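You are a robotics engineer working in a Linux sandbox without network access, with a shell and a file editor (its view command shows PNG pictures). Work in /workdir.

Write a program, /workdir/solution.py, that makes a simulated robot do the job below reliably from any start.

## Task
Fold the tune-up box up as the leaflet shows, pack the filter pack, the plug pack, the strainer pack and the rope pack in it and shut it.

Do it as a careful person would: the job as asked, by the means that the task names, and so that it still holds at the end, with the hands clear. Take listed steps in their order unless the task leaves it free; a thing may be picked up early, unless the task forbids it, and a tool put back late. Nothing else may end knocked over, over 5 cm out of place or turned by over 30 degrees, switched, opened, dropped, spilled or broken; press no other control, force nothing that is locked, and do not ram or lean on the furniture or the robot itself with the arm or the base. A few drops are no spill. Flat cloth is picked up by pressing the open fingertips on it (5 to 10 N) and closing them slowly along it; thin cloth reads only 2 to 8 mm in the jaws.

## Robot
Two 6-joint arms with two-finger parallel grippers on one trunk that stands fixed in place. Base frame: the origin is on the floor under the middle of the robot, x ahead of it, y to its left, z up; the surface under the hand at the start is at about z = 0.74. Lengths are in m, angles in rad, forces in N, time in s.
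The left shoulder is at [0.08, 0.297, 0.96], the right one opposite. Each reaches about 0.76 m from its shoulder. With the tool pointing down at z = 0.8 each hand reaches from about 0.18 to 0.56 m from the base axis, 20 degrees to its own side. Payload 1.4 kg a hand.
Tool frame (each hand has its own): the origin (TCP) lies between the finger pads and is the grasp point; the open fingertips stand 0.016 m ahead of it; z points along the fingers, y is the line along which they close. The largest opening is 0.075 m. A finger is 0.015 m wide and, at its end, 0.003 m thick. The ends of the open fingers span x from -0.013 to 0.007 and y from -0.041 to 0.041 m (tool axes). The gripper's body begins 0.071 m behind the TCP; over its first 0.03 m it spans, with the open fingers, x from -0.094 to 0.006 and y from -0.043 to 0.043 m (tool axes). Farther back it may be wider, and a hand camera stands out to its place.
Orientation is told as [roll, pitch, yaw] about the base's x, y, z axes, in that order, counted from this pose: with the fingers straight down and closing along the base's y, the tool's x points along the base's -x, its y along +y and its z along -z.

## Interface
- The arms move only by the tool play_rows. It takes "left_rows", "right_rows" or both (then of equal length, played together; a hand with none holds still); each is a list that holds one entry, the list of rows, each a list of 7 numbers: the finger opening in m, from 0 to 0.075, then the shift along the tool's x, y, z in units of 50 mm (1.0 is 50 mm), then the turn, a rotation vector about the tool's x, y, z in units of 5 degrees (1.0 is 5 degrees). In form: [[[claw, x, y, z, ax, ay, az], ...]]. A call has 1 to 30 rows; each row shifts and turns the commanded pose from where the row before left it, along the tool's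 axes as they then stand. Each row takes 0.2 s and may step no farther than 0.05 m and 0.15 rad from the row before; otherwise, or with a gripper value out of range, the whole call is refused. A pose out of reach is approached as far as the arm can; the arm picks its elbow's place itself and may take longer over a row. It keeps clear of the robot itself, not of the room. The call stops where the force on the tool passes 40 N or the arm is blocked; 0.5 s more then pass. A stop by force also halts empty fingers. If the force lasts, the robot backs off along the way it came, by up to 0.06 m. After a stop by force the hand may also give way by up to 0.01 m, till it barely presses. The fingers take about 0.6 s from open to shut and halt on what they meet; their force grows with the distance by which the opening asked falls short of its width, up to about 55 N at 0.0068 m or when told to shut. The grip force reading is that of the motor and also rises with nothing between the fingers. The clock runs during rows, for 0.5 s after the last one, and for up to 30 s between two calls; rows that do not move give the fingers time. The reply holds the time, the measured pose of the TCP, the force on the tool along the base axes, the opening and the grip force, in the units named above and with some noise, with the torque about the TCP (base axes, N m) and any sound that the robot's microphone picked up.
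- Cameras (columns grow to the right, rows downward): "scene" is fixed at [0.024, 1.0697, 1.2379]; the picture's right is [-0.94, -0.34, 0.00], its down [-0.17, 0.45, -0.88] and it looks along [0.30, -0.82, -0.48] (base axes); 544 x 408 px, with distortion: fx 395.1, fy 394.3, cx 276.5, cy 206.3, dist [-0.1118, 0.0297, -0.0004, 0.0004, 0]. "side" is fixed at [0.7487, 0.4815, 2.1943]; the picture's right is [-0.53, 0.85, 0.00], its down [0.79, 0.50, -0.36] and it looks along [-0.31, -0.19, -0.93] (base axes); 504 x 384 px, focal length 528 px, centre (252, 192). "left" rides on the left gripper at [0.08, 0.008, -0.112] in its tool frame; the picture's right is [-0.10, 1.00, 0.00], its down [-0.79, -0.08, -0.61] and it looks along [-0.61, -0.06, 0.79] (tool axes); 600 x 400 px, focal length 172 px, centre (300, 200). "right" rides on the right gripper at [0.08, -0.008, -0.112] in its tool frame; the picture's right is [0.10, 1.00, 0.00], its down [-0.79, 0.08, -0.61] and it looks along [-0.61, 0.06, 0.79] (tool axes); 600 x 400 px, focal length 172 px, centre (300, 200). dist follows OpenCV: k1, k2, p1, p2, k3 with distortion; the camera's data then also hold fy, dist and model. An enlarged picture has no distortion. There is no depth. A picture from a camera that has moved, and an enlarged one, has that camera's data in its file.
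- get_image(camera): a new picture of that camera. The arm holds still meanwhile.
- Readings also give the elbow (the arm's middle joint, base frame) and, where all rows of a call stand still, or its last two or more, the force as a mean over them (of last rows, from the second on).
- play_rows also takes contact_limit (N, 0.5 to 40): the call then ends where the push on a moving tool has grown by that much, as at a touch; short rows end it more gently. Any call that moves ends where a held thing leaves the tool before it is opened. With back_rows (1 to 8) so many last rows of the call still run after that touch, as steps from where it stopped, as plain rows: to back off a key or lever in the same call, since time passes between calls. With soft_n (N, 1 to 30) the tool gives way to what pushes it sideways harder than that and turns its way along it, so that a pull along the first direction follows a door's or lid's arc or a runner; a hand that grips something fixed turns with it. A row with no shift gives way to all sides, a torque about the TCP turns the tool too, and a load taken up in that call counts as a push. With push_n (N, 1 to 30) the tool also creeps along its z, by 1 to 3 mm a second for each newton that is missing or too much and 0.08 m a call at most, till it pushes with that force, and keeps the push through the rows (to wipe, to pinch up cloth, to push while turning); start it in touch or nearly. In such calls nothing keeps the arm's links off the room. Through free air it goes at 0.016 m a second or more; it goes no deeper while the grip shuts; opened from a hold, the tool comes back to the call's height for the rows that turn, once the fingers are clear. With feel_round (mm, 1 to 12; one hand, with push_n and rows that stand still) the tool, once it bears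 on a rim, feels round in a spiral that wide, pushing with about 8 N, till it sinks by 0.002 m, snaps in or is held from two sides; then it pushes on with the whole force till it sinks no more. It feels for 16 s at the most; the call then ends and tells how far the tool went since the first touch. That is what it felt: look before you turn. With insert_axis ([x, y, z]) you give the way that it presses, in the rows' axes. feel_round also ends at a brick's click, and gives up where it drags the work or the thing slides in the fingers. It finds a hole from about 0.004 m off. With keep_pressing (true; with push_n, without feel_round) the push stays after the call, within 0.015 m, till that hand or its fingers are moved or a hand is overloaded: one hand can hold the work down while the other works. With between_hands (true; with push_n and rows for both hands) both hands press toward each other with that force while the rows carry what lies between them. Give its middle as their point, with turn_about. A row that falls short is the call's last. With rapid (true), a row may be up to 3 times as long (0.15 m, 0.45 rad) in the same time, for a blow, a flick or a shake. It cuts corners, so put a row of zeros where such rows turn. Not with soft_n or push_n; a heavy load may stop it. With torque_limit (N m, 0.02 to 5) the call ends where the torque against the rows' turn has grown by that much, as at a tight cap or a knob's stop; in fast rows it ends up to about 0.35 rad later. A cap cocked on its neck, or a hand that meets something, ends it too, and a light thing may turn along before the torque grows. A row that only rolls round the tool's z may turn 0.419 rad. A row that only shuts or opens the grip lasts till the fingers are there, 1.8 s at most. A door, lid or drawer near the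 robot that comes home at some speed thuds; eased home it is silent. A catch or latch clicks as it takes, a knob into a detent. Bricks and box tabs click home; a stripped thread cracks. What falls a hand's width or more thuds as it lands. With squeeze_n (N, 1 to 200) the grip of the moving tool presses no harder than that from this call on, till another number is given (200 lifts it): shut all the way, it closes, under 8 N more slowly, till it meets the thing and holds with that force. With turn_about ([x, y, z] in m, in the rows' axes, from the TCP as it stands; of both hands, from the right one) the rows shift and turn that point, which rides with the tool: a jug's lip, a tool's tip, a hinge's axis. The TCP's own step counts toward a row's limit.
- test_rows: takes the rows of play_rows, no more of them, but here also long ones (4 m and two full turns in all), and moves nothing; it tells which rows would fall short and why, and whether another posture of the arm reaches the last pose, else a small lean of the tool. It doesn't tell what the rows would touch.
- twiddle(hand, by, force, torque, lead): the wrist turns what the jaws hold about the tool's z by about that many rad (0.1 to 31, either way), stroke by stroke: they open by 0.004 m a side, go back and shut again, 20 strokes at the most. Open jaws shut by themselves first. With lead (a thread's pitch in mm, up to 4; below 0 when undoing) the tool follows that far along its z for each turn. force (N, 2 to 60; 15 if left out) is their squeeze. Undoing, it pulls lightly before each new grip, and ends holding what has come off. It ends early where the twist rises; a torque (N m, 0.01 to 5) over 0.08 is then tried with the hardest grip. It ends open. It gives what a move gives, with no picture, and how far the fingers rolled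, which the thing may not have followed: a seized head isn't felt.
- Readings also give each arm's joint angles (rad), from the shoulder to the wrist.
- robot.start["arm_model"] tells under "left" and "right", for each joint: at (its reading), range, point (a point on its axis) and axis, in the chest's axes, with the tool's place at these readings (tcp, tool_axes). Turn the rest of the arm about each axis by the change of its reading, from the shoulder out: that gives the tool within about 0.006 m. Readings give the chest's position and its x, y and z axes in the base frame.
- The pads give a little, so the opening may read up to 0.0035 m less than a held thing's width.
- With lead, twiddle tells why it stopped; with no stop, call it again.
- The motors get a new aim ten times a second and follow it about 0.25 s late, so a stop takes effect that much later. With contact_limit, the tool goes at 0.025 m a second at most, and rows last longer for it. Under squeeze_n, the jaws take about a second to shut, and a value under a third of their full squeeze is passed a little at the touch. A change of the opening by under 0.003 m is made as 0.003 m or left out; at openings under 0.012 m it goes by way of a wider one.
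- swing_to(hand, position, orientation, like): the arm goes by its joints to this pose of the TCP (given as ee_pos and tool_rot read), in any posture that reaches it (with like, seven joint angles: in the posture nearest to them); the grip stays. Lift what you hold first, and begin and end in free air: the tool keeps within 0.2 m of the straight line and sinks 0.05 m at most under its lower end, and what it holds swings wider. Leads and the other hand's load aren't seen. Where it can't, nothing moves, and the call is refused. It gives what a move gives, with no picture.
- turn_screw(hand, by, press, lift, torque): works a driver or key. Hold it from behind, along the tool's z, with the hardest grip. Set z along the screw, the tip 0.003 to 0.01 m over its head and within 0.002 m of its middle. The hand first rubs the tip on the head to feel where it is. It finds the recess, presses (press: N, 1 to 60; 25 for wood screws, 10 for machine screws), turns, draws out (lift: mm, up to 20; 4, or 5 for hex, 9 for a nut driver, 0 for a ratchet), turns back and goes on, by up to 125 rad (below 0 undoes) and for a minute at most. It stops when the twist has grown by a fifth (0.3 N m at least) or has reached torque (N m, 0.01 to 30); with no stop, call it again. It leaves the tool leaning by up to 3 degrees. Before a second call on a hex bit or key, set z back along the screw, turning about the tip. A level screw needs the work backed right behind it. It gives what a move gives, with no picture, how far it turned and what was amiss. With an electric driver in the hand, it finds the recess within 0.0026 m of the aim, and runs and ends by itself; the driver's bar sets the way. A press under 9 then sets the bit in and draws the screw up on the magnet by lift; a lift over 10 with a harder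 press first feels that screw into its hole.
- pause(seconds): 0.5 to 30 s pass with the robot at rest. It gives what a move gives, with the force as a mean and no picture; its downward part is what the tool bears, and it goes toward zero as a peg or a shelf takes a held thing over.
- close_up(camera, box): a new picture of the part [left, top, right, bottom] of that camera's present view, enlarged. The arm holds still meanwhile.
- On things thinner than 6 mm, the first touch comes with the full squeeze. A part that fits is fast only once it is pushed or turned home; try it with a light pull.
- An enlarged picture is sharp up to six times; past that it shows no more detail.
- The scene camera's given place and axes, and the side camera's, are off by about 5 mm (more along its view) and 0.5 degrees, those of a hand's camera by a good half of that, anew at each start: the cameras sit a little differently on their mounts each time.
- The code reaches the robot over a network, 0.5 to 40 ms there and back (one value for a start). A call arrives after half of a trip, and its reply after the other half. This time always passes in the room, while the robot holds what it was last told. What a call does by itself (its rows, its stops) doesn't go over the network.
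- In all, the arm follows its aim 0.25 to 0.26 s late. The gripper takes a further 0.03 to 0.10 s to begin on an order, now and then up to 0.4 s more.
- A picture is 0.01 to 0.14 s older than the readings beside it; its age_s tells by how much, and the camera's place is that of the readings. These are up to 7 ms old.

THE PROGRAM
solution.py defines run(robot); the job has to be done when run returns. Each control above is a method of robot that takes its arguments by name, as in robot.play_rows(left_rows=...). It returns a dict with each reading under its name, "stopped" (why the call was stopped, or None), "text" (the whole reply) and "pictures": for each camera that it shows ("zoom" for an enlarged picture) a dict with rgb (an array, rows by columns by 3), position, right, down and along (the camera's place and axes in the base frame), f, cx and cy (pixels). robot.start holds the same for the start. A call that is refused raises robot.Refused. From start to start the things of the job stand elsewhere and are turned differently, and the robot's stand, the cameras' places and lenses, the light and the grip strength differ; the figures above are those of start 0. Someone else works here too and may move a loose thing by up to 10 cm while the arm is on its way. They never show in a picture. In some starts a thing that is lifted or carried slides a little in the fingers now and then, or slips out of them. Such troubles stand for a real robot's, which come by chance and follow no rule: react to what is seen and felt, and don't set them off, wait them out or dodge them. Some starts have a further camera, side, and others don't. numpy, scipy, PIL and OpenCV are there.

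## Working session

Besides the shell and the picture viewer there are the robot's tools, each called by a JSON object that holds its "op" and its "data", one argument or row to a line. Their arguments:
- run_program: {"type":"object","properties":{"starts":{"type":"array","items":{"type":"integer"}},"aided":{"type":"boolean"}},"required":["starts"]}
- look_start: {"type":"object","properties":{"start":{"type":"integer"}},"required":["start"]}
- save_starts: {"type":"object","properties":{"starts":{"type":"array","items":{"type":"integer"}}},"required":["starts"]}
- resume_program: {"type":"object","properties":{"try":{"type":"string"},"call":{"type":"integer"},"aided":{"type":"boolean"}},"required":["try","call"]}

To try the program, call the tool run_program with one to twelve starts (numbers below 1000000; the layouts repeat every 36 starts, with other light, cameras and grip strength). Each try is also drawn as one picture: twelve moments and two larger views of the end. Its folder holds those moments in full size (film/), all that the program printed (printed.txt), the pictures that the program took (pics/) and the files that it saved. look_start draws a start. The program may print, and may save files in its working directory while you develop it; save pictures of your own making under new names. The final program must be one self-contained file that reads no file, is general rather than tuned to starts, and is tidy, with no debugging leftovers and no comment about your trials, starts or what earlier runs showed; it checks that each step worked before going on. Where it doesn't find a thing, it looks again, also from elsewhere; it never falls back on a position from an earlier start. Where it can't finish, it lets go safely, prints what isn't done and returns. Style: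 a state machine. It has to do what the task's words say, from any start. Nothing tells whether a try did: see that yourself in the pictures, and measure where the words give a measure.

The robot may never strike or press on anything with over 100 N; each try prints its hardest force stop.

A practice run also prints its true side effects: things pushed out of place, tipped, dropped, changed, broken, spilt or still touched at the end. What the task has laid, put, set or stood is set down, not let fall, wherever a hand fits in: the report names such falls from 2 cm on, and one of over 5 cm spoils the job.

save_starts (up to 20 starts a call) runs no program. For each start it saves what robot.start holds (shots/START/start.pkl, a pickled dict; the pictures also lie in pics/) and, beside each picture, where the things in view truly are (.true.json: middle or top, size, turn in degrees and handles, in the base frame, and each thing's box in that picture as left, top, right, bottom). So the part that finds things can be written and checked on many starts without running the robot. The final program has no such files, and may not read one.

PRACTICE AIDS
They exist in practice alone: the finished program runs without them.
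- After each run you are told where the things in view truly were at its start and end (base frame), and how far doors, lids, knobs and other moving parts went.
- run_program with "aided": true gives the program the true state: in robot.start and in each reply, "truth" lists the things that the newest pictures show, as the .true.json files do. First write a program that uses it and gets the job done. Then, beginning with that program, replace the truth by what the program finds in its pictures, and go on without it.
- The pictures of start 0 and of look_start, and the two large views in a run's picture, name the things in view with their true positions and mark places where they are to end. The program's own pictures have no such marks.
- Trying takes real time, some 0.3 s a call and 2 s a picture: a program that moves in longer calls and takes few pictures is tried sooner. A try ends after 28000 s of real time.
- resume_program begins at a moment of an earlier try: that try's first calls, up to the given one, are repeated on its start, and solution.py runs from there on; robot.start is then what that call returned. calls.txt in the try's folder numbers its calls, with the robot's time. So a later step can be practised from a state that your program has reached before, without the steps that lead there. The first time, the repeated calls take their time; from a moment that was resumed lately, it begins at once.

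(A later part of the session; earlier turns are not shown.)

{"op": "run_program", "data": {
  "starts": [2,3,4,5,9,13,18,28,29,35],
  "aided": true
}}

```text
start 2: the program ran to its end; ended at 1002 s after 624 calls; force stops 0; side effects: kit box right dust is still touched; picture: runs/112_start2/film.png
truly, at the start (base frame, m): tune-up box middle [0.485, 0.116, 0.741], turned 5.0 degrees; filter pack middle [0.423, -0.396, 0.753], turned 60.0 degrees; tune-up box inside top [0.485, 0.117, 0.743], turned 5.0 degrees; plug pack middle [0.42, -0.161, 0.752], turned 97.0 degrees; strainer pack middle [0.507, -0.188, 0.754], turned -98.0 degrees; rope pack middle [0.612, -0.254, 0.752], turned -96.0 degrees; tune-up box left side middle [0.362, 0.105, 0.741], turned to 0.0 degrees (shut 90.0, open 0.0); tune-up box left front ear middle [0.371, -0.007, 0.741], turned to -0.0 degrees (shut 90.0, open 0.0); tune-up box left back ear middle [0.353, 0.217, 0.741], turned to 0.0 degrees (shut 90.0, open 0.0); tune-up box front wall middle [0.494, 0.003, 0.741], turned to -0.0 degrees (shut 90.0, open 0.0); tune-up box wall top middle [0.497, -0.027, 0.741], turned to -0.0 degrees (shut 90.0, open 0.0); tune-up box back wall middle [0.475, 0.228, 0.741], turned to -0.0 degrees (shut 90.0, open 0.0); tune-up box inner wall middle [0.499, -0.056, 0.741], turned to -0.0 degrees (shut 90.0, open 0.0); tune-up box left lid wing middle [0.354, 0.33, 0.741], turned to 0.0 degrees (shut 90.0, open 0.0); tune-up box right side middle [0.607, 0.126, 0.741], turned to 0.0 degrees (shut 90.0, open 0.0); tune-up box lid middle [0.466, 0.336, 0.741], turned to 0.0 degrees (shut 90.0, open 0.0)
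truly, at the end (base frame, m): tune-up box middle [0.159, -0.342, 0.08], turned 155.0 degrees; filter pack middle [0.423, -0.396, 0.753], turned 60.0 degrees; tune-up box inside top [0.16, -0.341, 0.078], turned 155.0 degrees; plug pack middle [0.596, -0.476, 0.752], turned -91.0 degrees; strainer pack middle [0.502, -0.475, 0.754], turned -179.0 degrees; rope pack middle [0.612, -0.254, 0.752], turned -96.0 degrees
truly, parts that move: tune-up box left side turns from 90 (shut) to 0 (open) degrees: 0 at the start, 0 to 134.8 on the way, 86.5 at the end; tune-up box left front ear turns from 90 (shut) to 0 (open) degrees: -0 at the start, -0.9 to 137.4 on the way, 88.9 at the end; tune-up box left back ear turns from 90 (shut) to 0 (open) degrees: 0 at the start, -0.9 to 141 on the way, 82.9 at the end; tune-up box front wall turns from 90 (shut) to 0 (open) degrees: -0 at the start, -0.1 to 91.4 on the way, 84.3 at the end; tune-up box wall top turns from 90 (shut) to 0 (open) degrees: -0 at the start, -0 to 71.1 on the way, 44.3 at the end; tune-up box back wall turns from 90 (shut) to 0 (open) degrees: -0 at the start, -0.3 to 10.4 on the way, 4.7 at the end; tune-up box inner wall turns from 90 (shut) to 0 (open) degrees: -0 at the start, -0.1 to 122.2 on the way, 81.5 at the end; tune-up box left lid wing turns from 90 (shut) to 0 (open) degrees: 0 at the start, 0 to 0.1 on the way, 0.1 at the end
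make_room: the strainer pack is not where it was
make_room: the strainer pack is not where it was
roll_front_wall: the arm was stopped on its way: stopped in row 3 (right hand): the held thing left the tool; the commanded pose is now the measured one
roll_front_wall: the box is not to be made out
roll_front_wall: the box is not to be made out
roll_front_wall: the box is not to be made out
roll_front_wall: the box is not to be made out
roll_front_wall: the box is not to be made out
roll_front_wall: the box is not to be made out
roll_front_wall: the box is not to be made out
roll_front_wall: the box is not to be made out
roll_front_wall: the box is not to be made out
roll_front_wall: the box is not to be made out
roll_front_wall: the box is not to be made out
roll_front_wall: the box is not to be made out
roll_front_wall: the box is not to be made out
roll_front_wall: the box is not to be made out
roll_front_wall: the box is not to be made out
roll_front_wall: the box is not to be made out
roll_front_wall: the box is not to be made out
roll_front_wall: the box is not to be made out
roll_front_wall: the box is not to be made out
roll_front_wall: the box is not to be made out
roll_front_wall: the box is not to be made out
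roll_front_wall: the box is not to be made out
roll_front_wall: the box is not to be made out
Not done: stopped at 'roll front wall' (can't get over the troubles).
END roll_front_wall 624

start 3: the program ran to its end; ended at 1497 s after 897 calls; force stops 0; side effects: none; picture: runs/112_start3/film.png
truly, at the start (base frame, m): tune-up box middle [0.398, 0.047, 0.741], turned 8.0 degrees; filter pack middle [0.348, -0.268, 0.753], turned -137.0 degrees; tune-up box inside top [0.398, 0.049, 0.743], turned 8.0 degrees; plug pack middle [0.463, -0.219, 0.752], turned 44.0 degrees; strainer pack middle [0.611, 0.101, 0.754], turned 136.0 degrees; rope pack middle [0.67, -0.192, 0.752], turned -39.0 degrees; tune-up box left side middle [0.276, 0.03, 0.741], turned to 0.0 degrees (shut 90.0, open 0.0); tune-up box left back ear middle [0.26, 0.141, 0.741], turned to 0.0 degrees (shut 90.0, open 0.0); tune-up box inner wall middle [0.422, -0.124, 0.741], turned to -0.0 degrees (shut 90.0, open 0.0); tune-up box back wall middle [0.382, 0.159, 0.741], turned to -0.0 degrees (shut 90.0, open 0.0); tune-up box wall top middle [0.418, -0.095, 0.741], turned to -0.0 degrees (shut 90.0, open 0.0); tune-up box left front ear middle [0.292, -0.082, 0.741], turned to -0.0 degrees (shut 90.0, open 0.0); tune-up box front wall middle [0.414, -0.065, 0.741], turned to -0.0 degrees (shut 90.0, open 0.0); tune-up box left lid wing middle [0.254, 0.254, 0.741], turned to 0.0 degrees (shut 90.0, open 0.0); tune-up box lid middle [0.366, 0.266, 0.741], turned to 0.0 degrees (shut 90.0, open 0.0); tune-up box right side middle [0.52, 0.065, 0.741], turned to 0.0 degrees (shut 90.0, open 0.0)
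truly, at the end (base frame, m): tune-up box middle [0.371, 0.054, 0.741], turned 0.0 degrees; filter pack middle [0.397, -0.445, 0.753], turned -179.0 degrees; tune-up box inside top [0.371, 0.056, 0.743], turned 0.0 degrees; plug pack middle [0.539, -0.444, 0.752], turned 1.0 degrees; strainer pack middle [0.613, -0.006, 0.755], turned 142.0 degrees; rope pack middle [0.67, -0.192, 0.752], turned -39.0 degrees; tune-up box lid flap middle [0.369, 0.307, 0.9], turned to 53.2 degrees (shut 90.0, open 0.0); tune-up box left lid wing middle [0.266, 0.237, 0.842], turned to 54.7 degrees (shut 90.0, open 0.0); tune-up box lid middle [0.37, 0.245, 0.827], turned to -0.3 degrees (shut 90.0, open 0.0); tune-up box right lid wing middle [0.461, 0.236, 0.845], turned to 92.2 degrees (shut 90.0, open 0.0); tune-up box left back ear middle [0.304, 0.138, 0.768], turned to 87.5 degrees (shut 90.0, open 0.0); tune-up box back wall middle [0.37, 0.162, 0.758], turned to 39.4 degrees (shut 90.0, open 0.0); tune-up box right back ear middle [0.438, 0.141, 0.769], turned to 84.8 degrees (shut 90.0, open 0.0); tune-up box left side middle [0.275, 0.054, 0.768], turned to 90.9 degrees (shut 90.0, open 0.0); tune-up box left front ear middle [0.305, -0.03, 0.768], turned to 89.6 degrees (shut 90.0, open 0.0); tune-up box wall top middle [0.372, -0.029, 0.795], turned to 81.1 degrees (shut 90.0, open 0.0)
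truly, parts that move: tune-up box left side turns from 90 (shut) to 0 (open) degrees: 0 at the start, 0 to 139.2 on the way, 90.9 at the end; tune-up box left back ear turns from 90 (shut) to 0 (open) degrees: 0 at the start, -6.8 to 145 on the way, 87.5 at the end; tune-up box inner wall turns from 90 (shut) to 0 (open) degrees: -0 at the start, -0.1 to 121.6 on the way, 98 at the end; tune-up box back wall turns from 90 (shut) to 0 (open) degrees: -0 at the start, -0.3 to 90.5 on the way, 39.4 at the end; tune-up box wall top turns from 90 (shut) to 0 (open) degrees: -0 at the start, -0 to 81.3 on the way, 81.1 at the end; tune-up box left front ear turns from 90 (shut) to 0 (open) degrees: -0 at the start, -6.7 to 138.2 on the way, 89.6 at the end; tune-up box front wall turns from 90 (shut) to 0 (open) degrees: -0 at the start, -0.1 to 91.3 on the way, 89.5 at the end; tune-up box left lid wing turns from 90 (shut) to 0 (open) degrees: 0 at the start, 0 to 97.2 on the way, 54.7 at the end
fold_lid_edges: no room to fold the near wing
fold_lid_edges: no room to fold the near wing
fold_lid_edges: no room to fold the near wing
fold_lid_edges: the arm was stopped: out of reach
fold_lid_edges: no room to fold the near wing
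fold_lid_edges: no room to fold the near wing
fold_lid_edges: no room to fold the near wing
fold_lid_edges: the box is not to be made out
Not done: stopped at 'raise back wall' (can't raise the back wall).
END raise_back_wall 897

start 4: the program ran to its end; ended at 1325 s after 857 calls; force stops 0; side effects: none; picture: runs/112_start4/film.png
truly, at the start (base frame, m): tune-up box middle [0.298, 0.097, 0.741], turned 1.0 degrees; filter pack middle [0.349, -0.167, 0.753], turned 23.0 degrees; tune-up box inside top [0.298, 0.099, 0.743], turned 1.0 degrees; plug pack middle [0.458, -0.183, 0.752], turned -67.0 degrees; strainer pack middle [0.506, -0.09, 0.754], turned -19.0 degrees; rope pack middle [0.556, -0.212, 0.752], turned 162.0 degrees; tune-up box front wall middle [0.3, -0.016, 0.741], turned to -0.0 degrees (shut 90.0, open 0.0); tune-up box left side middle [0.175, 0.095, 0.741], turned to 0.0 degrees (shut 90.0, open 0.0); tune-up box wall top middle [0.3, -0.046, 0.741], turned to -0.0 degrees (shut 90.0, open 0.0); tune-up box left front ear middle [0.177, -0.017, 0.741], turned to -0.0 degrees (shut 90.0, open 0.0); tune-up box inner wall middle [0.301, -0.076, 0.741], turned to -0.0 degrees (shut 90.0, open 0.0); tune-up box back wall middle [0.296, 0.21, 0.741], turned to -0.0 degrees (shut 90.0, open 0.0); tune-up box right side middle [0.421, 0.099, 0.741], turned to 0.0 degrees (shut 90.0, open 0.0); tune-up box right front ear middle [0.423, -0.014, 0.741], turned to -0.0 degrees (shut 90.0, open 0.0); tune-up box left back ear middle [0.173, 0.208, 0.741], turned to 0.0 degrees (shut 90.0, open 0.0); tune-up box right back ear middle [0.419, 0.211, 0.741], turned to 0.0 degrees (shut 90.0, open 0.0)
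truly, at the end (base frame, m): tune-up box middle [0.455, -0.028, 0.741], turned 19.0 degrees; filter pack middle [0.432, -0.47, 0.753], turned -90.0 degrees; tune-up box inside top [0.454, -0.026, 0.743], turned 19.0 degrees; plug pack middle [0.354, -0.471, 0.752], turned 90.0 degrees; strainer pack middle [0.531, -0.469, 0.754], turned -90.0 degrees; rope pack middle [0.252, -0.479, 0.752], turned -180.0 degrees; tune-up box lid flap middle [0.369, 0.22, 0.888], turned to 57.8 degrees (shut 90.0, open 0.0); tune-up box left lid wing middle [0.306, 0.12, 0.838], turned to 89.2 degrees (shut 90.0, open 0.0); tune-up box lid middle [0.39, 0.158, 0.819], turned to -0.6 degrees (shut 90.0, open 0.0); tune-up box right lid wing middle [0.48, 0.18, 0.838], turned to 90.1 degrees (shut 90.0, open 0.0); tune-up box left front ear middle [0.419, -0.128, 0.767], turned to 89.6 degrees (shut 90.0, open 0.0); tune-up box left side middle [0.364, -0.059, 0.768], turned to 91.3 degrees (shut 90.0, open 0.0); tune-up box wall top middle [0.482, -0.106, 0.795], turned to 81.5 degrees (shut 90.0, open 0.0); tune-up box back wall middle [0.419, 0.075, 0.757], turned to 35.5 degrees (shut 90.0, open 0.0); tune-up box front wall middle [0.483, -0.11, 0.768], turned to 89.5 degrees (shut 90.0, open 0.0); tune-up box inner wall middle [0.481, -0.103, 0.769], turned to 97.7 degrees (shut 90.0, open 0.0)
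truly, parts that move: tune-up box front wall turns from 90 (shut) to 0 (open) degrees: -0 at the start, -0.1 to 91 on the way, 89.5 at the end; tune-up box left side turns from 90 (shut) to 0 (open) degrees: 0 at the start, 0 to 139.6 on the way, 91.3 at the end; tune-up box wall top turns from 90 (shut) to 0 (open) degrees: -0 at the start, -0 to 81.7 on the way, 81.5 at the end; tune-up box left front ear turns from 90 (shut) to 0 (open) degrees: -0 at the start, -7.2 to 140.7 on the way, 89.6 at the end; tune-up box inner wall turns from 90 (shut) to 0 (open) degrees: -0 at the start, -0.1 to 122.1 on the way, 97.7 at the end; tune-up box back wall turns from 90 (shut) to 0 (open) degrees: -0 at the start, -0.1 to 90.5 on the way, 35.5 at the end; tune-up box right side turns from 90 (shut) to 0 (open) degrees: 0 at the start, 0 to 139.5 on the way, 88.8 at the end; tune-up box right front ear turns from 90 (shut) to 0 (open) degrees: -0 at the start, -6.9 to 144.3 on the way, 89.6 at the end
set_tray_down: there is no place on the table for this step
set_tray_down: there is no place on the table for this step
set_tray_down: there is no place on the table for this step
set_tray_down: there is no place on the table for this step
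set_tray_down: there is no place on the table for this step
set_tray_down: there is no place on the table for this step
set_tray_down: there is no place on the table for this step
set_tray_down: there is no place on the table for this step
set_tray_down: there is no place on the table for this step
END set_tray_down 857

start 5: the program ran to its end; ended at 1668 s after 977 calls; force stops 0; side effects: none; picture: runs/112_start5/film.png
truly, at the start (base frame, m): tune-up box middle [0.534, 0.224, 0.741], turned 19.0 degrees; filter pack middle [0.471, -0.102, 0.753], turned 166.0 degrees; tune-up box inside top [0.533, 0.226, 0.743], turned 19.0 degrees; plug pack middle [0.592, -0.051, 0.752], turned -124.0 degrees; strainer pack middle [0.389, -0.009, 0.754], turned -49.0 degrees; rope pack middle [0.728, -0.018, 0.752], turned 1.0 degrees; tune-up box left side middle [0.417, 0.184, 0.741], turned to 0.0 degrees (shut 90.0, open 0.0); tune-up box left back ear middle [0.381, 0.291, 0.741], turned to 0.0 degrees (shut 90.0, open 0.0); tune-up box left front ear middle [0.454, 0.078, 0.741], turned to -0.0 degrees (shut 90.0, open 0.0); tune-up box back wall middle [0.497, 0.331, 0.741], turned to -0.0 degrees (shut 90.0, open 0.0); tune-up box front wall middle [0.57, 0.117, 0.741], turned to -0.0 degrees (shut 90.0, open 0.0); tune-up box left lid wing middle [0.354, 0.4, 0.741], turned to 0.0 degrees (shut 90.0, open 0.0); tune-up box wall top middle [0.58, 0.089, 0.741], turned to -0.0 degrees (shut 90.0, open 0.0); tune-up box inner wall middle [0.59, 0.061, 0.741], turned to -0.0 degrees (shut 90.0, open 0.0); tune-up box lid middle [0.461, 0.434, 0.741], turned to 0.0 degrees (shut 90.0, open 0.0); tune-up box right side middle [0.65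, 0.264, 0.741], turned to 0.0 degrees (shut 90.0, open 0.0)
truly, at the end (base frame, m): tune-up box middle [0.425, -0.018, 0.741], turned 3.0 degrees; filter pack middle [0.453, -0.046, 0.756], turned -178.0 degrees; tune-up box inside top [0.425, -0.017, 0.743], turned 3.0 degrees; plug pack middle [0.379, -0.045, 0.755], turned -88.0 degrees; strainer pack middle [0.398, 0.031, 0.757], turned -178.0 degrees; rope pack middle [0.468, 0.02, 0.755], turned 92.0 degrees; tune-up box left front ear middle [0.362, -0.105, 0.768], turned to 89.6 degrees (shut 90.0, open 0.0); tune-up box wall top middle [0.429, -0.102, 0.795], turned to 79.6 degrees (shut 90.0, open 0.0); tune-up box front wall middle [0.429, -0.105, 0.768], turned to 89.6 degrees (shut 90.0, open 0.0); tune-up box inner wall middle [0.429, -0.098, 0.77], turned to 99.5 degrees (shut 90.0, open 0.0); tune-up box lid flap middle [0.429, -0.093, 0.77], turned to 86.6 degrees (shut 90.0, open 0.0); tune-up box left back ear middle [0.355, 0.062, 0.768], turned to 89.5 degrees (shut 90.0, open 0.0); tune-up box back wall middle [0.421, 0.069, 0.768], turned to 87.7 degrees (shut 90.0, open 0.0); tune-up box left side middle [0.329, -0.023, 0.768], turned to 90.9 degrees (shut 90.0, open 0.0); tune-up box left lid wing middle [0.334, -0.019, 0.773], turned to 93.3 degrees (shut 90.0, open 0.0); tune-up box right front ear middle [0.496, -0.099, 0.768], turned to 89.6 degrees (shut 90.0, open 0.0)
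truly, parts that move: tune-up box left side turns from 90 (shut) to 0 (open) degrees: 0 at the start, 0 to 140.3 on the way, 90.9 at the end; tune-up box left back ear turns from 90 (shut) to 0 (open) degrees: 0 at the start, -9 to 147 on the way, 89.5 at the end; tune-up box left front ear turns from 90 (shut) to 0 (open) degrees: -0 at the start, -8.8 to 139.1 on the way, 89.6 at the end; tune-up box back wall turns from 90 (shut) to 0 (open) degrees: -0 at the start, -0.7 to 90.6 on the way, 87.7 at the end; tune-up box front wall turns from 90 (shut) to 0 (open) degrees: -0 at the start, -0.1 to 90.8 on the way, 89.6 at the end; tune-up box left lid wing turns from 90 (shut) to 0 (open) degrees: 0 at the start, 0 to 157.9 on the way, 93.3 at the end; tune-up box wall top turns from 90 (shut) to 0 (open) degrees: -0 at the start, -0 to 79.8 on the way, 79.6 at the end; tune-up box inner wall turns from 90 (shut) to 0 (open) degrees: -0 at the start, -0 to 121.9 on the way, 99.5 at the end
fold_lid_edges: the box is not to be made out
fold_lid_edges: no room to fold the near wing
The box is folded, packed and shut.
END done 977

start 9: the program ran to its end; ended at 1579 s after 970 calls; force stops 0; side effects: none; picture: runs/112_start9/film.png
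truly, at the start (base frame, m): tune-up box middle [0.43, 0.15, 0.741], turned -16.0 degrees; filter pack middle [0.3, -0.176, 0.753], turned 85.0 degrees; tune-up box inside top [0.431, 0.152, 0.743], turned -16.0 degrees; plug pack middle [0.404, -0.249, 0.752], turned 180.0 degrees; strainer pack middle [0.418, -0.309, 0.754], turned -3.0 degrees; rope pack middle [0.634, -0.11, 0.752], turned -145.0 degrees; tune-up box left front ear middle [0.281, 0.076, 0.741], turned to -0.0 degrees (shut 90.0, open 0.0); tune-up box left side middle [0.312, 0.184, 0.741], turned to 0.0 degrees (shut 90.0, open 0.0); tune-up box front wall middle [0.4, 0.041, 0.741], turned to -0.0 degrees (shut 90.0, open 0.0); tune-up box wall top middle [0.391, 0.013, 0.741], turned to -0.0 degrees (shut 90.0, open 0.0); tune-up box inner wall middle [0.383, -0.016, 0.741], turned to -0.0 degrees (shut 90.0, open 0.0); tune-up box left back ear middle [0.342, 0.292, 0.741], turned to 0.0 degrees (shut 90.0, open 0.0); tune-up box back wall middle [0.461, 0.259, 0.741], turned to -0.0 degrees (shut 90.0, open 0.0); tune-up box right front ear middle [0.518, 0.009, 0.741], turned to -0.0 degrees (shut 90.0, open 0.0); tune-up box right side middle [0.549, 0.117, 0.741], turned to 0.0 degrees (shut 90.0, open 0.0); tune-up box right back ear middle [0.579, 0.225, 0.741], turned to 0.0 degrees (shut 90.0, open 0.0)
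truly, at the end (base frame, m): tune-up box middle [0.368, -0.007, 0.741], turned 2.0 degrees; filter pack middle [0.395, -0.034, 0.756], turned 3.0 degrees; plug pack middle [0.313, -0.032, 0.755], turned -88.0 degrees; strainer pack middle [0.327, 0.04, 0.757], turned 3.0 degrees; rope pack middle [0.411, 0.032, 0.755], turned -177.0 degrees; tune-up box left front ear middle [0.305, -0.093, 0.768], turned to 89.6 degrees (shut 90.0, open 0.0); tune-up box wall top middle [0.372, -0.091, 0.795], turned to 80.2 degrees (shut 90.0, open 0.0); tune-up box left back ear middle [0.298, 0.073, 0.768], turned to 89.5 degrees (shut 90.0, open 0.0); tune-up box front wall middle [0.372, -0.094, 0.768], turned to 89.6 degrees (shut 90.0, open 0.0); tune-up box back wall middle [0.365, 0.08, 0.768], turned to 87.7 degrees (shut 90.0, open 0.0); tune-up box inner wall middle [0.372, -0.087, 0.77], turned to 98.9 degrees (shut 90.0, open 0.0); tune-up box lid flap middle [0.372, -0.082, 0.77], turned to 86.6 degrees (shut 90.0, open 0.0); tune-up box right back ear middle [0.432, 0.079, 0.768], turned to 89.7 degrees (shut 90.0, open 0.0); tune-up box right front ear middle [0.439, -0.088, 0.768], turned to 89.6 degrees (shut 90.0, open 0.0); tune-up box left side middle [0.272, -0.011, 0.768], turned to 90.5 degrees (shut 90.0, open 0.0); tune-up box left lid wing middle [0.278, -0.007, 0.773], turned to 93.6 degrees (shut 90.0, open 0.0)
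truly, parts that move: tune-up box left front ear turns from 90 (shut) to 0 (open) degrees: -0 at the start, -0.6 to 142.7 on the way, 89.6 at the end; tune-up box left side turns from 90 (shut) to 0 (open) degrees: 0 at the start, 0 to 134.4 on the way, 90.5 at the end; tune-up box front wall turns from 90 (shut) to 0 (open) degrees: -0 at the start, -0.1 to 91.8 on the way, 89.6 at the end; tune-up box wall top turns from 90 (shut) to 0 (open) degrees: -0 at the start, -0 to 80.4 on the way, 80.2 at the end; tune-up box inner wall turns from 90 (shut) to 0 (open) degrees: -0 at the start, -0 to 120.2 on the way, 98.9 at the end; tune-up box left back ear turns from 90 (shut) to 0 (open) degrees: 0 at the start, -0.6 to 144.4 on the way, 89.5 at the end; tune-up box back wall turns from 90 (shut) to 0 (open) degrees: -0 at the start, -0.3 to 90.5 on the way, 87.7 at the end; tune-up box right front ear turns from 90 (shut) to 0 (open) degrees: -0 at the start, -6.7 to 154.4 on the way, 89.6 at the end
fold_lid_edges: the arm was stopped: out of reach
The box is folded, packed and shut.
END done 970

start 13: the program ran to its end; ended at 1621 s after 988 calls; force stops 1, the hardest at 41 N; side effects: none; picture: runs/112_start13/film.png
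truly, at the start (base frame, m): tune-up box middle [0.435, 0.095, 0.741], turned 2.0 degrees; filter pack middle [0.673, 0.027, 0.753], turned 166.0 degrees; tune-up box inside top [0.435, 0.096, 0.743], turned 2.0 degrees; plug pack middle [0.634, -0.219, 0.752], turned -56.0 degrees; strainer pack middle [0.418, -0.169, 0.754], turned -113.0 degrees; rope pack middle [0.519, -0.176, 0.752], turned -71.0 degrees; tune-up box left lid wing middle [0.317, 0.316, 0.741], turned to 0.0 degrees (shut 90.0, open 0.0); tune-up box lid flap middle [0.427, 0.419, 0.741], turned to 0.0 degrees (shut 90.0, open 0.0); tune-up box lid middle [0.429, 0.316, 0.741], turned to 0.0 degrees (shut 90.0, open 0.0); tune-up box left back ear middle [0.309, 0.204, 0.741], turned to 0.0 degrees (shut 90.0, open 0.0); tune-up box back wall middle [0.432, 0.208, 0.741], turned to -0.0 degrees (shut 90.0, open 0.0); tune-up box right lid wing middle [0.542, 0.322, 0.741], turned to 0.0 degrees (shut 90.0, open 0.0); tune-up box left side middle [0.312, 0.091, 0.741], turned to 0.0 degrees (shut 90.0, open 0.0); tune-up box right back ear middle [0.555, 0.21, 0.741], turned to 0.0 degrees (shut 90.0, open 0.0)
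truly, at the end (base frame, m): tune-up box middle [0.396, -0.035, 0.741], turned 3.0 degrees; filter pack middle [0.422, -0.06, 0.756], turned -178.0 degrees; tune-up box inside top [0.396, -0.033, 0.743], turned 3.0 degrees; plug pack middle [0.343, -0.057, 0.755], turned 93.0 degrees; strainer pack middle [0.358, 0.013, 0.757], turned -177.0 degrees; rope pack middle [0.435, 0.006, 0.755], turned -177.0 degrees; tune-up box left front ear middle [0.333, -0.121, 0.768], turned to 89.6 degrees (shut 90.0, open 0.0); tune-up box wall top middle [0.4, -0.118, 0.795], turned to 83.2 degrees (shut 90.0, open 0.0); tune-up box front wall middle [0.4, -0.122, 0.768], turned to 89.5 degrees (shut 90.0, open 0.0); tune-up box inner wall middle [0.4, -0.114, 0.769], turned to 96.0 degrees (shut 90.0, open 0.0); tune-up box lid flap middle [0.399, -0.11, 0.769], turned to 86.3 degrees (shut 90.0, open 0.0); tune-up box right front ear middle [0.467, -0.115, 0.768], turned to 89.6 degrees (shut 90.0, open 0.0); tune-up box left side middle [0.299, -0.04, 0.768], turned to 89.8 degrees (shut 90.0, open 0.0); tune-up box left lid wing middle [0.303, -0.035, 0.772], turned to 88.1 degrees (shut 90.0, open 0.0); tune-up box left back ear middle [0.324, 0.045, 0.768], turned to 89.5 degrees (shut 90.0, open 0.0); tune-up box back wall middle [0.391, 0.053, 0.768], turned to 87.7 degrees (shut 90.0, open 0.0)
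truly, parts that move: tune-up box left lid wing turns from 90 (shut) to 0 (open) degrees: 0 at the start, 0 to 146 on the way, 88.1 at the end; tune-up box lid flap turns from 90 (shut) to 0 (open) degrees: 0 at the start, 0 to 106.5 on the way, 86.3 at the end; tune-up box lid turns from 90 (shut) to 0 (open) degrees: 0 at the start, -1.3 to 93.5 on the way, 93.5 at the end; tune-up box left back ear turns from 90 (shut) to 0 (open) degrees: 0 at the start, -6.4 to 144.7 on the way, 89.5 at the end; tune-up box back wall turns from 90 (shut) to 0 (open) degrees: -0 at the start, -0.5 to 90.5 on the way, 87.7 at the end; tune-up box right lid wing turns from 90 (shut) to 0 (open) degrees: 0 at the start, 0 to 153 on the way, 89.9 at the end; tune-up box left side turns from 90 (shut) to 0 (open) degrees: 0 at the start, 0 to 138.8 on the way, 89.8 at the end; tune-up box right back ear turns from 90 (shut) to 0 (open) degrees: 0 at the start, -0.5 to 141.3 on the way, 89.6 at the end
turn_ears: no room to turn the near back ear in
fold_lid_edges: the arm was stopped: stopped in row 2 (left hand): the force on the tool passed its limit at 41 N (the readings are from after the stop); the commanded pose is now the measured one
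The box is folded, packed and shut.
END done 988

start 18: the program ran to its end; ended at 546 s after 374 calls; force stops 1, the hardest at 42 N; side effects: none; picture: runs/112_start18/film.png
truly, at the start (base frame, m): tune-up box middle [0.401, 0.125, 0.741], turned -3.0 degrees; filter pack middle [0.421, -0.316, 0.753], turned -120.0 degrees; tune-up box inside top [0.401, 0.127, 0.743], turned -3.0 degrees; plug pack middle [0.74, -0.175, 0.752], turned -126.0 degrees; strainer pack middle [0.426, -0.179, 0.754], turned -166.0 degrees; rope pack middle [0.537, -0.202, 0.752], turned -83.0 degrees; tune-up box left side middle [0.278, 0.131, 0.741], turned to 0.0 degrees (shut 90.0, open 0.0); tune-up box left front ear middle [0.273, 0.019, 0.741], turned to -0.0 degrees (shut 90.0, open 0.0); tune-up box front wall middle [0.395, 0.012, 0.741], turned to -0.0 degrees (shut 90.0, open 0.0); tune-up box wall top middle [0.394, -0.018, 0.741], turned to -0.0 degrees (shut 90.0, open 0.0); tune-up box left back ear middle [0.283, 0.244, 0.741], turned to 0.0 degrees (shut 90.0, open 0.0); tune-up box inner wall middle [0.393, -0.047, 0.741], turned to -0.0 degrees (shut 90.0, open 0.0); tune-up box back wall middle [0.406, 0.239, 0.741], turned to -0.0 degrees (shut 90.0, open 0.0); tune-up box right side middle [0.524, 0.12, 0.741], turned to 0.0 degrees (shut 90.0, open 0.0); tune-up box right front ear middle [0.518, 0.007, 0.741], turned to -0.0 degrees (shut 90.0, open 0.0); tune-up box right back ear middle [0.529, 0.232, 0.741], turned to 0.0 degrees (shut 90.0, open 0.0)
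truly, at the end (base frame, m): tune-up box middle [0.39, 0.137, 0.742], turned -6.0 degrees; filter pack middle [0.287, -0.485, 0.753], turned 89.0 degrees; tune-up box inside top [0.39, 0.138, 0.743], turned -6.0 degrees; plug pack middle [0.74, -0.175, 0.752], turned -126.0 degrees; strainer pack middle [0.487, -0.485, 0.754], turned 90.0 degrees; rope pack middle [0.387, -0.483, 0.752], turned 180.0 degrees; tune-up box left lid wing middle [0.303, 0.372, 0.742], turned to 0.0 degrees (shut 90.0, open 0.0); tune-up box left back ear middle [0.28, 0.262, 0.742], turned to 0.1 degrees (shut 90.0, open 0.0); tune-up box lid middle [0.414, 0.357, 0.741], turned to 0.0 degrees (shut 90.0, open 0.0); tune-up box lid flap middle [0.426, 0.459, 0.742], turned to 0.0 degrees (shut 90.0, open 0.0); tune-up box back wall middle [0.402, 0.249, 0.741], turned to -0.0 degrees (shut 90.0, open 0.0); tune-up box left side middle [0.268, 0.15, 0.742], turned to 0.7 degrees (shut 90.0, open 0.0); tune-up box right back ear middle [0.501, 0.238, 0.768], turned to 0.2 degrees (shut 90.0, open 0.0); tune-up box right lid wing middle [0.527, 0.348, 0.742], turned to 0.0 degrees (shut 90.0, open 0.0); tune-up box right side middle [0.489, 0.126, 0.768], turned to 83.6 degrees (shut 90.0, open 0.0); tune-up box left front ear middle [0.255, 0.038, 0.742], turned to 0.0 degrees (shut 90.0, open 0.0)
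truly, parts that move: tune-up box left side turns from 90 (shut) to 0 (open) degrees: 0 at the start, 0 to 2.5 on the way, 0.7 at the end; tune-up box left front ear turns from 90 (shut) to 0 (open) degrees: -0 at the start, -0 to -0 on the way, 0 at the end; tune-up box front wall turns from 90 (shut) to 0 (open) degrees: -0 at the start, -0 to 0.2 on the way, 0 at the end; tune-up box wall top turns from 90 (shut) to 0 (open) degrees: -0 at the start, -0 to -0 on the way, -0 at the end; tune-up box left back ear turns from 90 (shut) to 0 (open) degrees: 0 at the start, 0 to 0.1 on the way, 0.1 at the end; tune-up box inner wall turns from 90 (shut) to 0 (open) degrees: -0 at the start, -0 to -0 on the way, -0 at the end; tune-up box back wall turns from 90 (shut) to 0 (open) degrees: -0 at the start, -0 to 0.2 on the way, -0 at the end; tune-up box right side turns from 90 (shut) to 0 (open) degrees: 0 at the start, 0 to 141.4 on the way, 83.6 at the end
raise_sides: the arm was stopped: out of reach
raise_sides: the arm was stopped: out of reach
raise_sides: the arm was stopped: out of reach
raise_sides: the arm was stopped: out of reach
raise_sides: the arm was stopped: out of reach
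raise_sides: the arm was stopped: out of reach
raise_sides: the arm was stopped: out of reach
raise_sides: the arm was stopped: out of reach
raise_sides: the arm was stopped: stopped in row 2 (left hand): the force on the tool passed its limit at 42 N (the readings are from after the stop); the commanded pose is now the measured one
END raise_sides 374

start 28: the program ran to its end; ended at 315 s after 211 calls; force stops 0; side effects: none; picture: runs/112_start28/film.png
truly, at the start (base frame, m): tune-up box middle [0.454, 0.271, 0.741], turned 4.0 degrees; filter pack middle [0.325, -0.029, 0.753], turned 21.0 degrees; tune-up box inside top [0.454, 0.273, 0.743], turned 4.0 degrees; plug pack middle [0.482, -0.013, 0.752], turned 72.0 degrees; strainer pack middle [0.503, -0.166, 0.754], turned -16.0 degrees; rope pack middle [0.34, -0.156, 0.752], turned 16.0 degrees; tune-up box left side middle [0.331, 0.263, 0.741], turned to 0.0 degrees (shut 90.0, open 0.0); tune-up box left front ear middle [0.339, 0.15, 0.741], turned to -0.0 degrees (shut 90.0, open 0.0); tune-up box left back ear middle [0.323, 0.375, 0.741], turned to 0.0 degrees (shut 90.0, open 0.0); tune-up box front wall middle [0.461, 0.158, 0.741], turned to -0.0 degrees (shut 90.0, open 0.0); tune-up box wall top middle [0.464, 0.128, 0.741], turned to -0.0 degrees (shut 90.0, open 0.0); tune-up box inner wall middle [0.465, 0.099, 0.741], turned to -0.0 degrees (shut 90.0, open 0.0); tune-up box back wall middle [0.446, 0.384, 0.741], turned to -0.0 degrees (shut 90.0, open 0.0); tune-up box left lid wing middle [0.326, 0.487, 0.741], turned to 0.0 degrees (shut 90.0, open 0.0); tune-up box right side middle [0.577, 0.279, 0.741], turned to 0.0 degrees (shut 90.0, open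 0.0); tune-up box right front ear middle [0.584, 0.167, 0.741], turned to -0.0 degrees (shut 90.0, open 0.0)
truly, at the end (base frame, m): tune-up box middle [0.458, 0.267, 0.742], turned 5.0 degrees; filter pack middle [0.563, -0.375, 0.753], turned -1.0 degrees; tune-up box inside top [0.458, 0.268, 0.743], turned 5.0 degrees; plug pack middle [0.585, -0.275, 0.752], turned -1.0 degrees; strainer pack middle [0.302, -0.401, 0.754], turned -1.0 degrees; rope pack middle [0.423, -0.374, 0.752], turned 0.0 degrees; tune-up box left back ear middle [0.332, 0.369, 0.759], turned to 0.0 degrees (shut 90.0, open 0.0); tune-up box left lid wing middle [0.327, 0.481, 0.742], turned to 0.0 degrees (shut 90.0, open 0.0); tune-up box left side middle [0.342, 0.257, 0.759], turned to 41.3 degrees (shut 90.0, open 0.0); tune-up box back wall middle [0.448, 0.38, 0.742], turned to -0.0 degrees (shut 90.0, open 0.0); tune-up box lid middle [0.439, 0.487, 0.741], turned to 0.0 degrees (shut 90.0, open 0.0); tune-up box left front ear middle [0.351, 0.145, 0.759], turned to 0.0 degrees (shut 90.0, open 0.0); tune-up box lid flap middle [0.431, 0.59, 0.742], turned to 0.0 degrees (shut 90.0, open 0.0); tune-up box front wall middle [0.467, 0.154, 0.742], turned to 0.0 degrees (shut 90.0, open 0.0); tune-up box right back ear middle [0.571, 0.389, 0.742], turned to 0.0 degrees (shut 90.0, open 0.0); tune-up box right lid wing middle [0.551, 0.5, 0.742], turned to 0.0 degrees (shut 90.0, open 0.0)
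truly, parts that move: tune-up box left side turns from 90 (shut) to 0 (open) degrees: 0 at the start, 0 to 74.1 on the way, 41.3 at the end; tune-up box left front ear turns from 90 (shut) to 0 (open) degrees: -0 at the start, -0 to -0 on the way, 0 at the end; tune-up box left back ear turns from 90 (shut) to 0 (open) degrees: 0 at the start, 0 to 0 on the way, 0 at the end; tune-up box front wall turns from 90 (shut) to 0 (open) degrees: -0 at the start, -0 to -0 on the way, 0 at the end; tune-up box wall top turns from 90 (shut) to 0 (open) degrees: -0 at the start, -0 to -0 on the way, -0 at the end; tune-up box inner wall turns from 90 (shut) to 0 (open) degrees: -0 at the start, -0 to -0 on the way, -0 at the end; tune-up box back wall turns from 90 (shut) to 0 (open) degrees: -0 at the start, -0 to -0 on the way, -0 at the end; tune-up box left lid wing turns from 90 (shut) to 0 (open) degrees: 0 at the start, 0 to 0 on the way, 0 at the end
raise_sides: no room to reach behind the blank
raise_sides: no room to reach behind the blank
raise_sides: no room to reach behind the blank
raise_sides: no room to reach behind the blank
Not done: stopped at 'raise sides' (can't draw the blank nearer).
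END raise_sides 211

start 29: the program ran to its end; ended at 1633 s after 991 calls; force stops 0; side effects: none; picture: runs/112_start29/film.png
truly, at the start (base frame, m): tune-up box middle [0.499, 0.169, 0.741], turned 12.0 degrees; filter pack middle [0.417, -0.308, 0.753], turned -27.0 degrees; tune-up box inside top [0.498, 0.171, 0.743], turned 12.0 degrees; plug pack middle [0.691, -0.25, 0.752], turned 6.0 degrees; strainer pack middle [0.632, -0.181, 0.754], turned -81.0 degrees; rope pack middle [0.522, -0.125, 0.752], turned 20.0 degrees; tune-up box left side middle [0.378, 0.144, 0.741], turned to 0.0 degrees (shut 90.0, open 0.0); tune-up box left front ear middle [0.402, 0.034, 0.741], turned to -0.0 degrees (shut 90.0, open 0.0); tune-up box left back ear middle [0.355, 0.254, 0.741], turned to 0.0 degrees (shut 90.0, open 0.0); tune-up box front wall middle [0.522, 0.059, 0.741], turned to -0.0 degrees (shut 90.0, open 0.0); tune-up box back wall middle [0.475, 0.28, 0.741], turned to -0.0 degrees (shut 90.0, open 0.0); tune-up box wall top middle [0.529, 0.029, 0.741], turned to -0.0 degrees (shut 90.0, open 0.0); tune-up box left lid wing middle [0.341, 0.365, 0.741], turned to 0.0 degrees (shut 90.0, open 0.0); tune-up box inner wall middle [0.535, 0.001, 0.741], turned to -0.0 degrees (shut 90.0, open 0.0); tune-up box lid middle [0.452, 0.386, 0.741], turned to 0.0 degrees (shut 90.0, open 0.0); tune-up box right side middle [0.619, 0.195, 0.741], turned to 0.0 degrees (shut 90.0, open 0.0)
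truly, at the end (base frame, m): tune-up box middle [0.383, -0.028, 0.741], turned 1.0 degrees; filter pack middle [0.407, -0.058, 0.756], turned 0.0 degrees; tune-up box inside top [0.383, -0.026, 0.743], turned 1.0 degrees; plug pack middle [0.332, -0.048, 0.755], turned 91.0 degrees; strainer pack middle [0.354, 0.022, 0.758], turned 1.0 degrees; rope pack middle [0.433, 0.008, 0.755], turned 1.0 degrees; tune-up box left front ear middle [0.317, -0.113, 0.768], turned to 89.6 degrees (shut 90.0, open 0.0); tune-up box wall top middle [0.384, -0.112, 0.795], turned to 81.4 degrees (shut 90.0, open 0.0); tune-up box front wall middle [0.384, -0.115, 0.768], turned to 89.5 degrees (shut 90.0, open 0.0); tune-up box inner wall middle [0.384, -0.108, 0.769], turned to 97.7 degrees (shut 90.0, open 0.0); tune-up box lid flap middle [0.384, -0.103, 0.771], turned to 86.8 degrees (shut 90.0, open 0.0); tune-up box left back ear middle [0.315, 0.054, 0.768], turned to 89.5 degrees (shut 90.0, open 0.0); tune-up box right front ear middle [0.451, -0.111, 0.768], turned to 89.6 degrees (shut 90.0, open 0.0); tune-up box back wall middle [0.382, 0.059, 0.768], turned to 87.7 degrees (shut 90.0, open 0.0); tune-up box left side middle [0.287, -0.03, 0.768], turned to 90.5 degrees (shut 90.0, open 0.0); tune-up box left lid wing middle [0.292, -0.026, 0.773], turned to 92.0 degrees (shut 90.0, open 0.0)
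truly, parts that move: tune-up box left side turns from 90 (shut) to 0 (open) degrees: 0 at the start, 0 to 135 on the way, 90.5 at the end; tune-up box left front ear turns from 90 (shut) to 0 (open) degrees: -0 at the start, -1 to 138.4 on the way, 89.6 at the end; tune-up box left back ear turns from 90 (shut) to 0 (open) degrees: 0 at the start, -1 to 145 on the way, 89.5 at the end; tune-up box front wall turns from 90 (shut) to 0 (open) degrees: -0 at the start, -0.1 to 90.9 on the way, 89.5 at the end; tune-up box back wall turns from 90 (shut) to 0 (open) degrees: -0 at the start, -0.2 to 90.5 on the way, 87.7 at the end; tune-up box wall top turns from 90 (shut) to 0 (open) degrees: -0 at the start, -0 to 81.7 on the way, 81.4 at the end; tune-up box left lid wing turns from 90 (shut) to 0 (open) degrees: 0 at the start, 0 to 155.3 on the way, 92 at the end; tune-up box inner wall turns from 90 (shut) to 0 (open) degrees: -0 at the start, -0.1 to 121.9 on the way, 97.7 at the end
The box is folded, packed and shut.
END done 991

start 35: the program ran to its end; ended at 1377 s after 877 calls; force stops 1, the hardest at 40 N; side effects: none; picture: runs/112_start35/film.png
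truly, at the start (base frame, m): tune-up box middle [0.475, 0.153, 0.741], turned -9.0 degrees; filter pack middle [0.396, -0.191, 0.753], turned -114.0 degrees; tune-up box inside top [0.475, 0.155, 0.743], turned -9.0 degrees; plug pack middle [0.511, -0.18, 0.752], turned 45.0 degrees; strainer pack middle [0.305, -0.13, 0.754], turned 106.0 degrees; rope pack middle [0.511, -0.306, 0.752], turned -90.0 degrees; tune-up box left side middle [0.353, 0.172, 0.741], turned to 0.0 degrees (shut 90.0, open 0.0); tune-up box left front ear middle [0.336, 0.061, 0.741], turned to -0.0 degrees (shut 90.0, open 0.0); tune-up box front wall middle [0.457, 0.041, 0.741], turned to -0.0 degrees (shut 90.0, open 0.0); tune-up box left back ear middle [0.371, 0.283, 0.741], turned to 0.0 degrees (shut 90.0, open 0.0); tune-up box wall top middle [0.452, 0.012, 0.741], turned to -0.0 degrees (shut 90.0, open 0.0); tune-up box inner wall middle [0.448, -0.017, 0.741], turned to -0.0 degrees (shut 90.0, open 0.0); tune-up box back wall middle [0.493, 0.265, 0.741], turned to -0.0 degrees (shut 90.0, open 0.0); tune-up box left lid wing middle [0.399, 0.393, 0.741], turned to 0.0 degrees (shut 90.0, open 0.0); tune-up box right side middle [0.597, 0.134, 0.741], turned to 0.0 degrees (shut 90.0, open 0.0); tune-up box right front ear middle [0.579, 0.023, 0.741], turned to -0.0 degrees (shut 90.0, open 0.0)
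truly, at the end (base frame, m): tune-up box middle [0.366, 0.019, 0.792], turned 6.0 degrees; filter pack middle [0.416, -0.476, 0.753], turned -180.0 degrees; tune-up box inside top [0.365, 0.021, 0.793], turned 6.0 degrees; plug pack middle [0.539, -0.352, 0.752], turned -37.0 degrees; strainer pack middle [0.538, -0.475, 0.754], turned 90.0 degrees; rope pack middle [0.294, -0.478, 0.752], turned 180.0 degrees; tune-up box lid flap middle [0.337, 0.316, 0.76], turned to 54.9 degrees (shut 90.0, open 0.0); tune-up box left lid wing middle [0.233, 0.215, 0.742], turned to 0.3 degrees (shut 90.0, open 0.0); tune-up box lid middle [0.346, 0.223, 0.742], turned to -0.5 degrees (shut 90.0, open 0.0); tune-up box right lid wing middle [0.437, 0.235, 0.762], turned to 90.6 degrees (shut 90.0, open 0.0); tune-up box left back ear middle [0.291, 0.095, 0.764], turned to 87.8 degrees (shut 90.0, open 0.0); tune-up box back wall middle [0.356, 0.115, 0.742], turned to 36.4 degrees (shut 90.0, open 0.0); tune-up box left front ear middle [0.304, -0.04, 0.862], turned to 89.6 degrees (shut 90.0, open 0.0); tune-up box right back ear middle [0.425, 0.11, 0.764], turned to 84.7 degrees (shut 90.0, open 0.0); tune-up box front wall middle [0.371, -0.036, 0.865], turned to 89.6 degrees (shut 90.0, open 0.0); tune-up box inner wall middle [0.37, -0.029, 0.862], turned to 99.6 degrees (shut 90.0, open 0.0)
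truly, parts that move: tune-up box left side turns from 90 (shut) to 0 (open) degrees: 0 at the start, 0 to 137.5 on the way, 91.4 at the end; tune-up box left front ear turns from 90 (shut) to 0 (open) degrees: -0 at the start, -4.3 to 143.9 on the way, 89.6 at the end; tune-up box front wall turns from 90 (shut) to 0 (open) degrees: -0 at the start, -0.1 to 90.9 on the way, 89.6 at the end; tune-up box left back ear turns from 90 (shut) to 0 (open) degrees: 0 at the start, -4.4 to 144.5 on the way, 87.8 at the end; tune-up box wall top turns from 90 (shut) to 0 (open) degrees: -0 at the start, -0.2 to 79.6 on the way, 79.5 at the end; tune-up box inner wall turns from 90 (shut) to 0 (open) degrees: -0 at the start, -0.2 to 121.8 on the way, 99.6 at the end; tune-up box back wall turns from 90 (shut) to 0 (open) degrees: -0 at the start, -0 to 90.5 on the way, 36.4 at the end; tune-up box left lid wing turns from 90 (shut) to 0 (open) degrees: 0 at the start, 0 to 0.3 on the way, 0.3 at the end
make_room: the arm was stopped on its way: stopped in row 17 (right hand): the held thing left the tool; the commanded pose is now the measured one
raise_sides: the arm was stopped: stopped in row 2 (left hand): the force on the tool passed its limit at 40 N (the readings are from after the stop); the commanded pose is now the measured one
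fold_lid_edges: the arm was stopped: out of reach
fold_lid_edges: the arm was stopped: out of reach
fold_lid_edges: the arm was stopped: out of reach
fold_lid_edges: the arm was stopped: out of reach
fold_lid_edges: the arm was stopped: out of reach
fold_lid_edges: the arm was stopped: out of reach
fold_lid_edges: the arm was stopped: out of reach
END fold_lid_edges 877
```

```bash
cd /workdir; ls; ls src dev; wc -l src/*; cat solution.py; ls runs | tail -30
```

```text
dev
pics
runs
shots
solution.py
src
start0
view
dev:
__pycache__
a31.pkl
a35.pkl
a36.pkl
a38.pkl
a39.pkl
a40.pkl
a41.pkl
a42.pkl
a43.pkl
a44.pkl
a45.pkl
a47.pkl
a48.pkl
a49.pkl
a50.pkl
a51.pkl
a55.pkl
a56.pkl
a58.pkl
a62.pkl
a65.pkl
a69.pkl
a73.pkl
a76.pkl
bends.py
build.py
cal21.pkl
cal3.pkl
calfit.py
calfit2.py
calfit3.py
chain.py
clear_fit.py
clear_fit2.py
clear_fit3.py
d91.pkl
ed.py
exp.py
f90.pkl
feas.py
feas2.py
feas3.py
feas4.py
fit0.py
g_fold_v2.py
geo.py
kin_test.py
layouts.py
lg.sh
mock.py
mont.py
old_g_fold.py
overlay.py
p.py
p73.pkl
plan_all.py
prise_test.py
probes.pkl
r85.pkl
rect.py
rect2.py
rect3.py
run.py
s21a.pkl
s21b.pkl
s21c.pkl
show.py
st.py
start_est.pkl
start_test.py
stiff.py
summ.py
t1.py
tops.py
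track_test.py
u90.pkl
util.py
v.py
w90.pkl

src:
__pycache__
a_geom.py
b_arm.py
c_box.py
d_see.py
e_rig.py
f_plan.py
f_zeyes.py
g_fold.py
h_shut.py
i_pack.py
j_job.py
      0 src/__pycache__
    115 src/a_geom.py
    243 src/b_arm.py
     90 src/c_box.py
    432 src/d_see.py
    113 src/e_rig.py
    183 src/f_plan.py
    272 src/f_zeyes.py
    596 src/g_fold.py
    128 src/h_shut.py
    184 src/i_pack.py
    245 src/j_job.py
   2601 total
import sys; sys.path.insert(0,'/workdir/dev')
from run import *
def run(robot): go(robot,stop_at=lambda R:R.hands.robot.n>1600 or R.tries.get("get over the troubles",0)>8)
100_start0
101_start0
102_start0
102_start21
102_start3
102_start5
103_start21
104_start21
105_start21
106_start21
107_start21
108_start21
109_start21
110_start0
110_start1
110_start2
110_start4
110_start5
110_start6
111_start21
112_start13
112_start18
112_start2
112_start28
112_start29
112_start3
112_start35
112_start4
112_start5
112_start9wc: src/__pycache__: Is a directory
```

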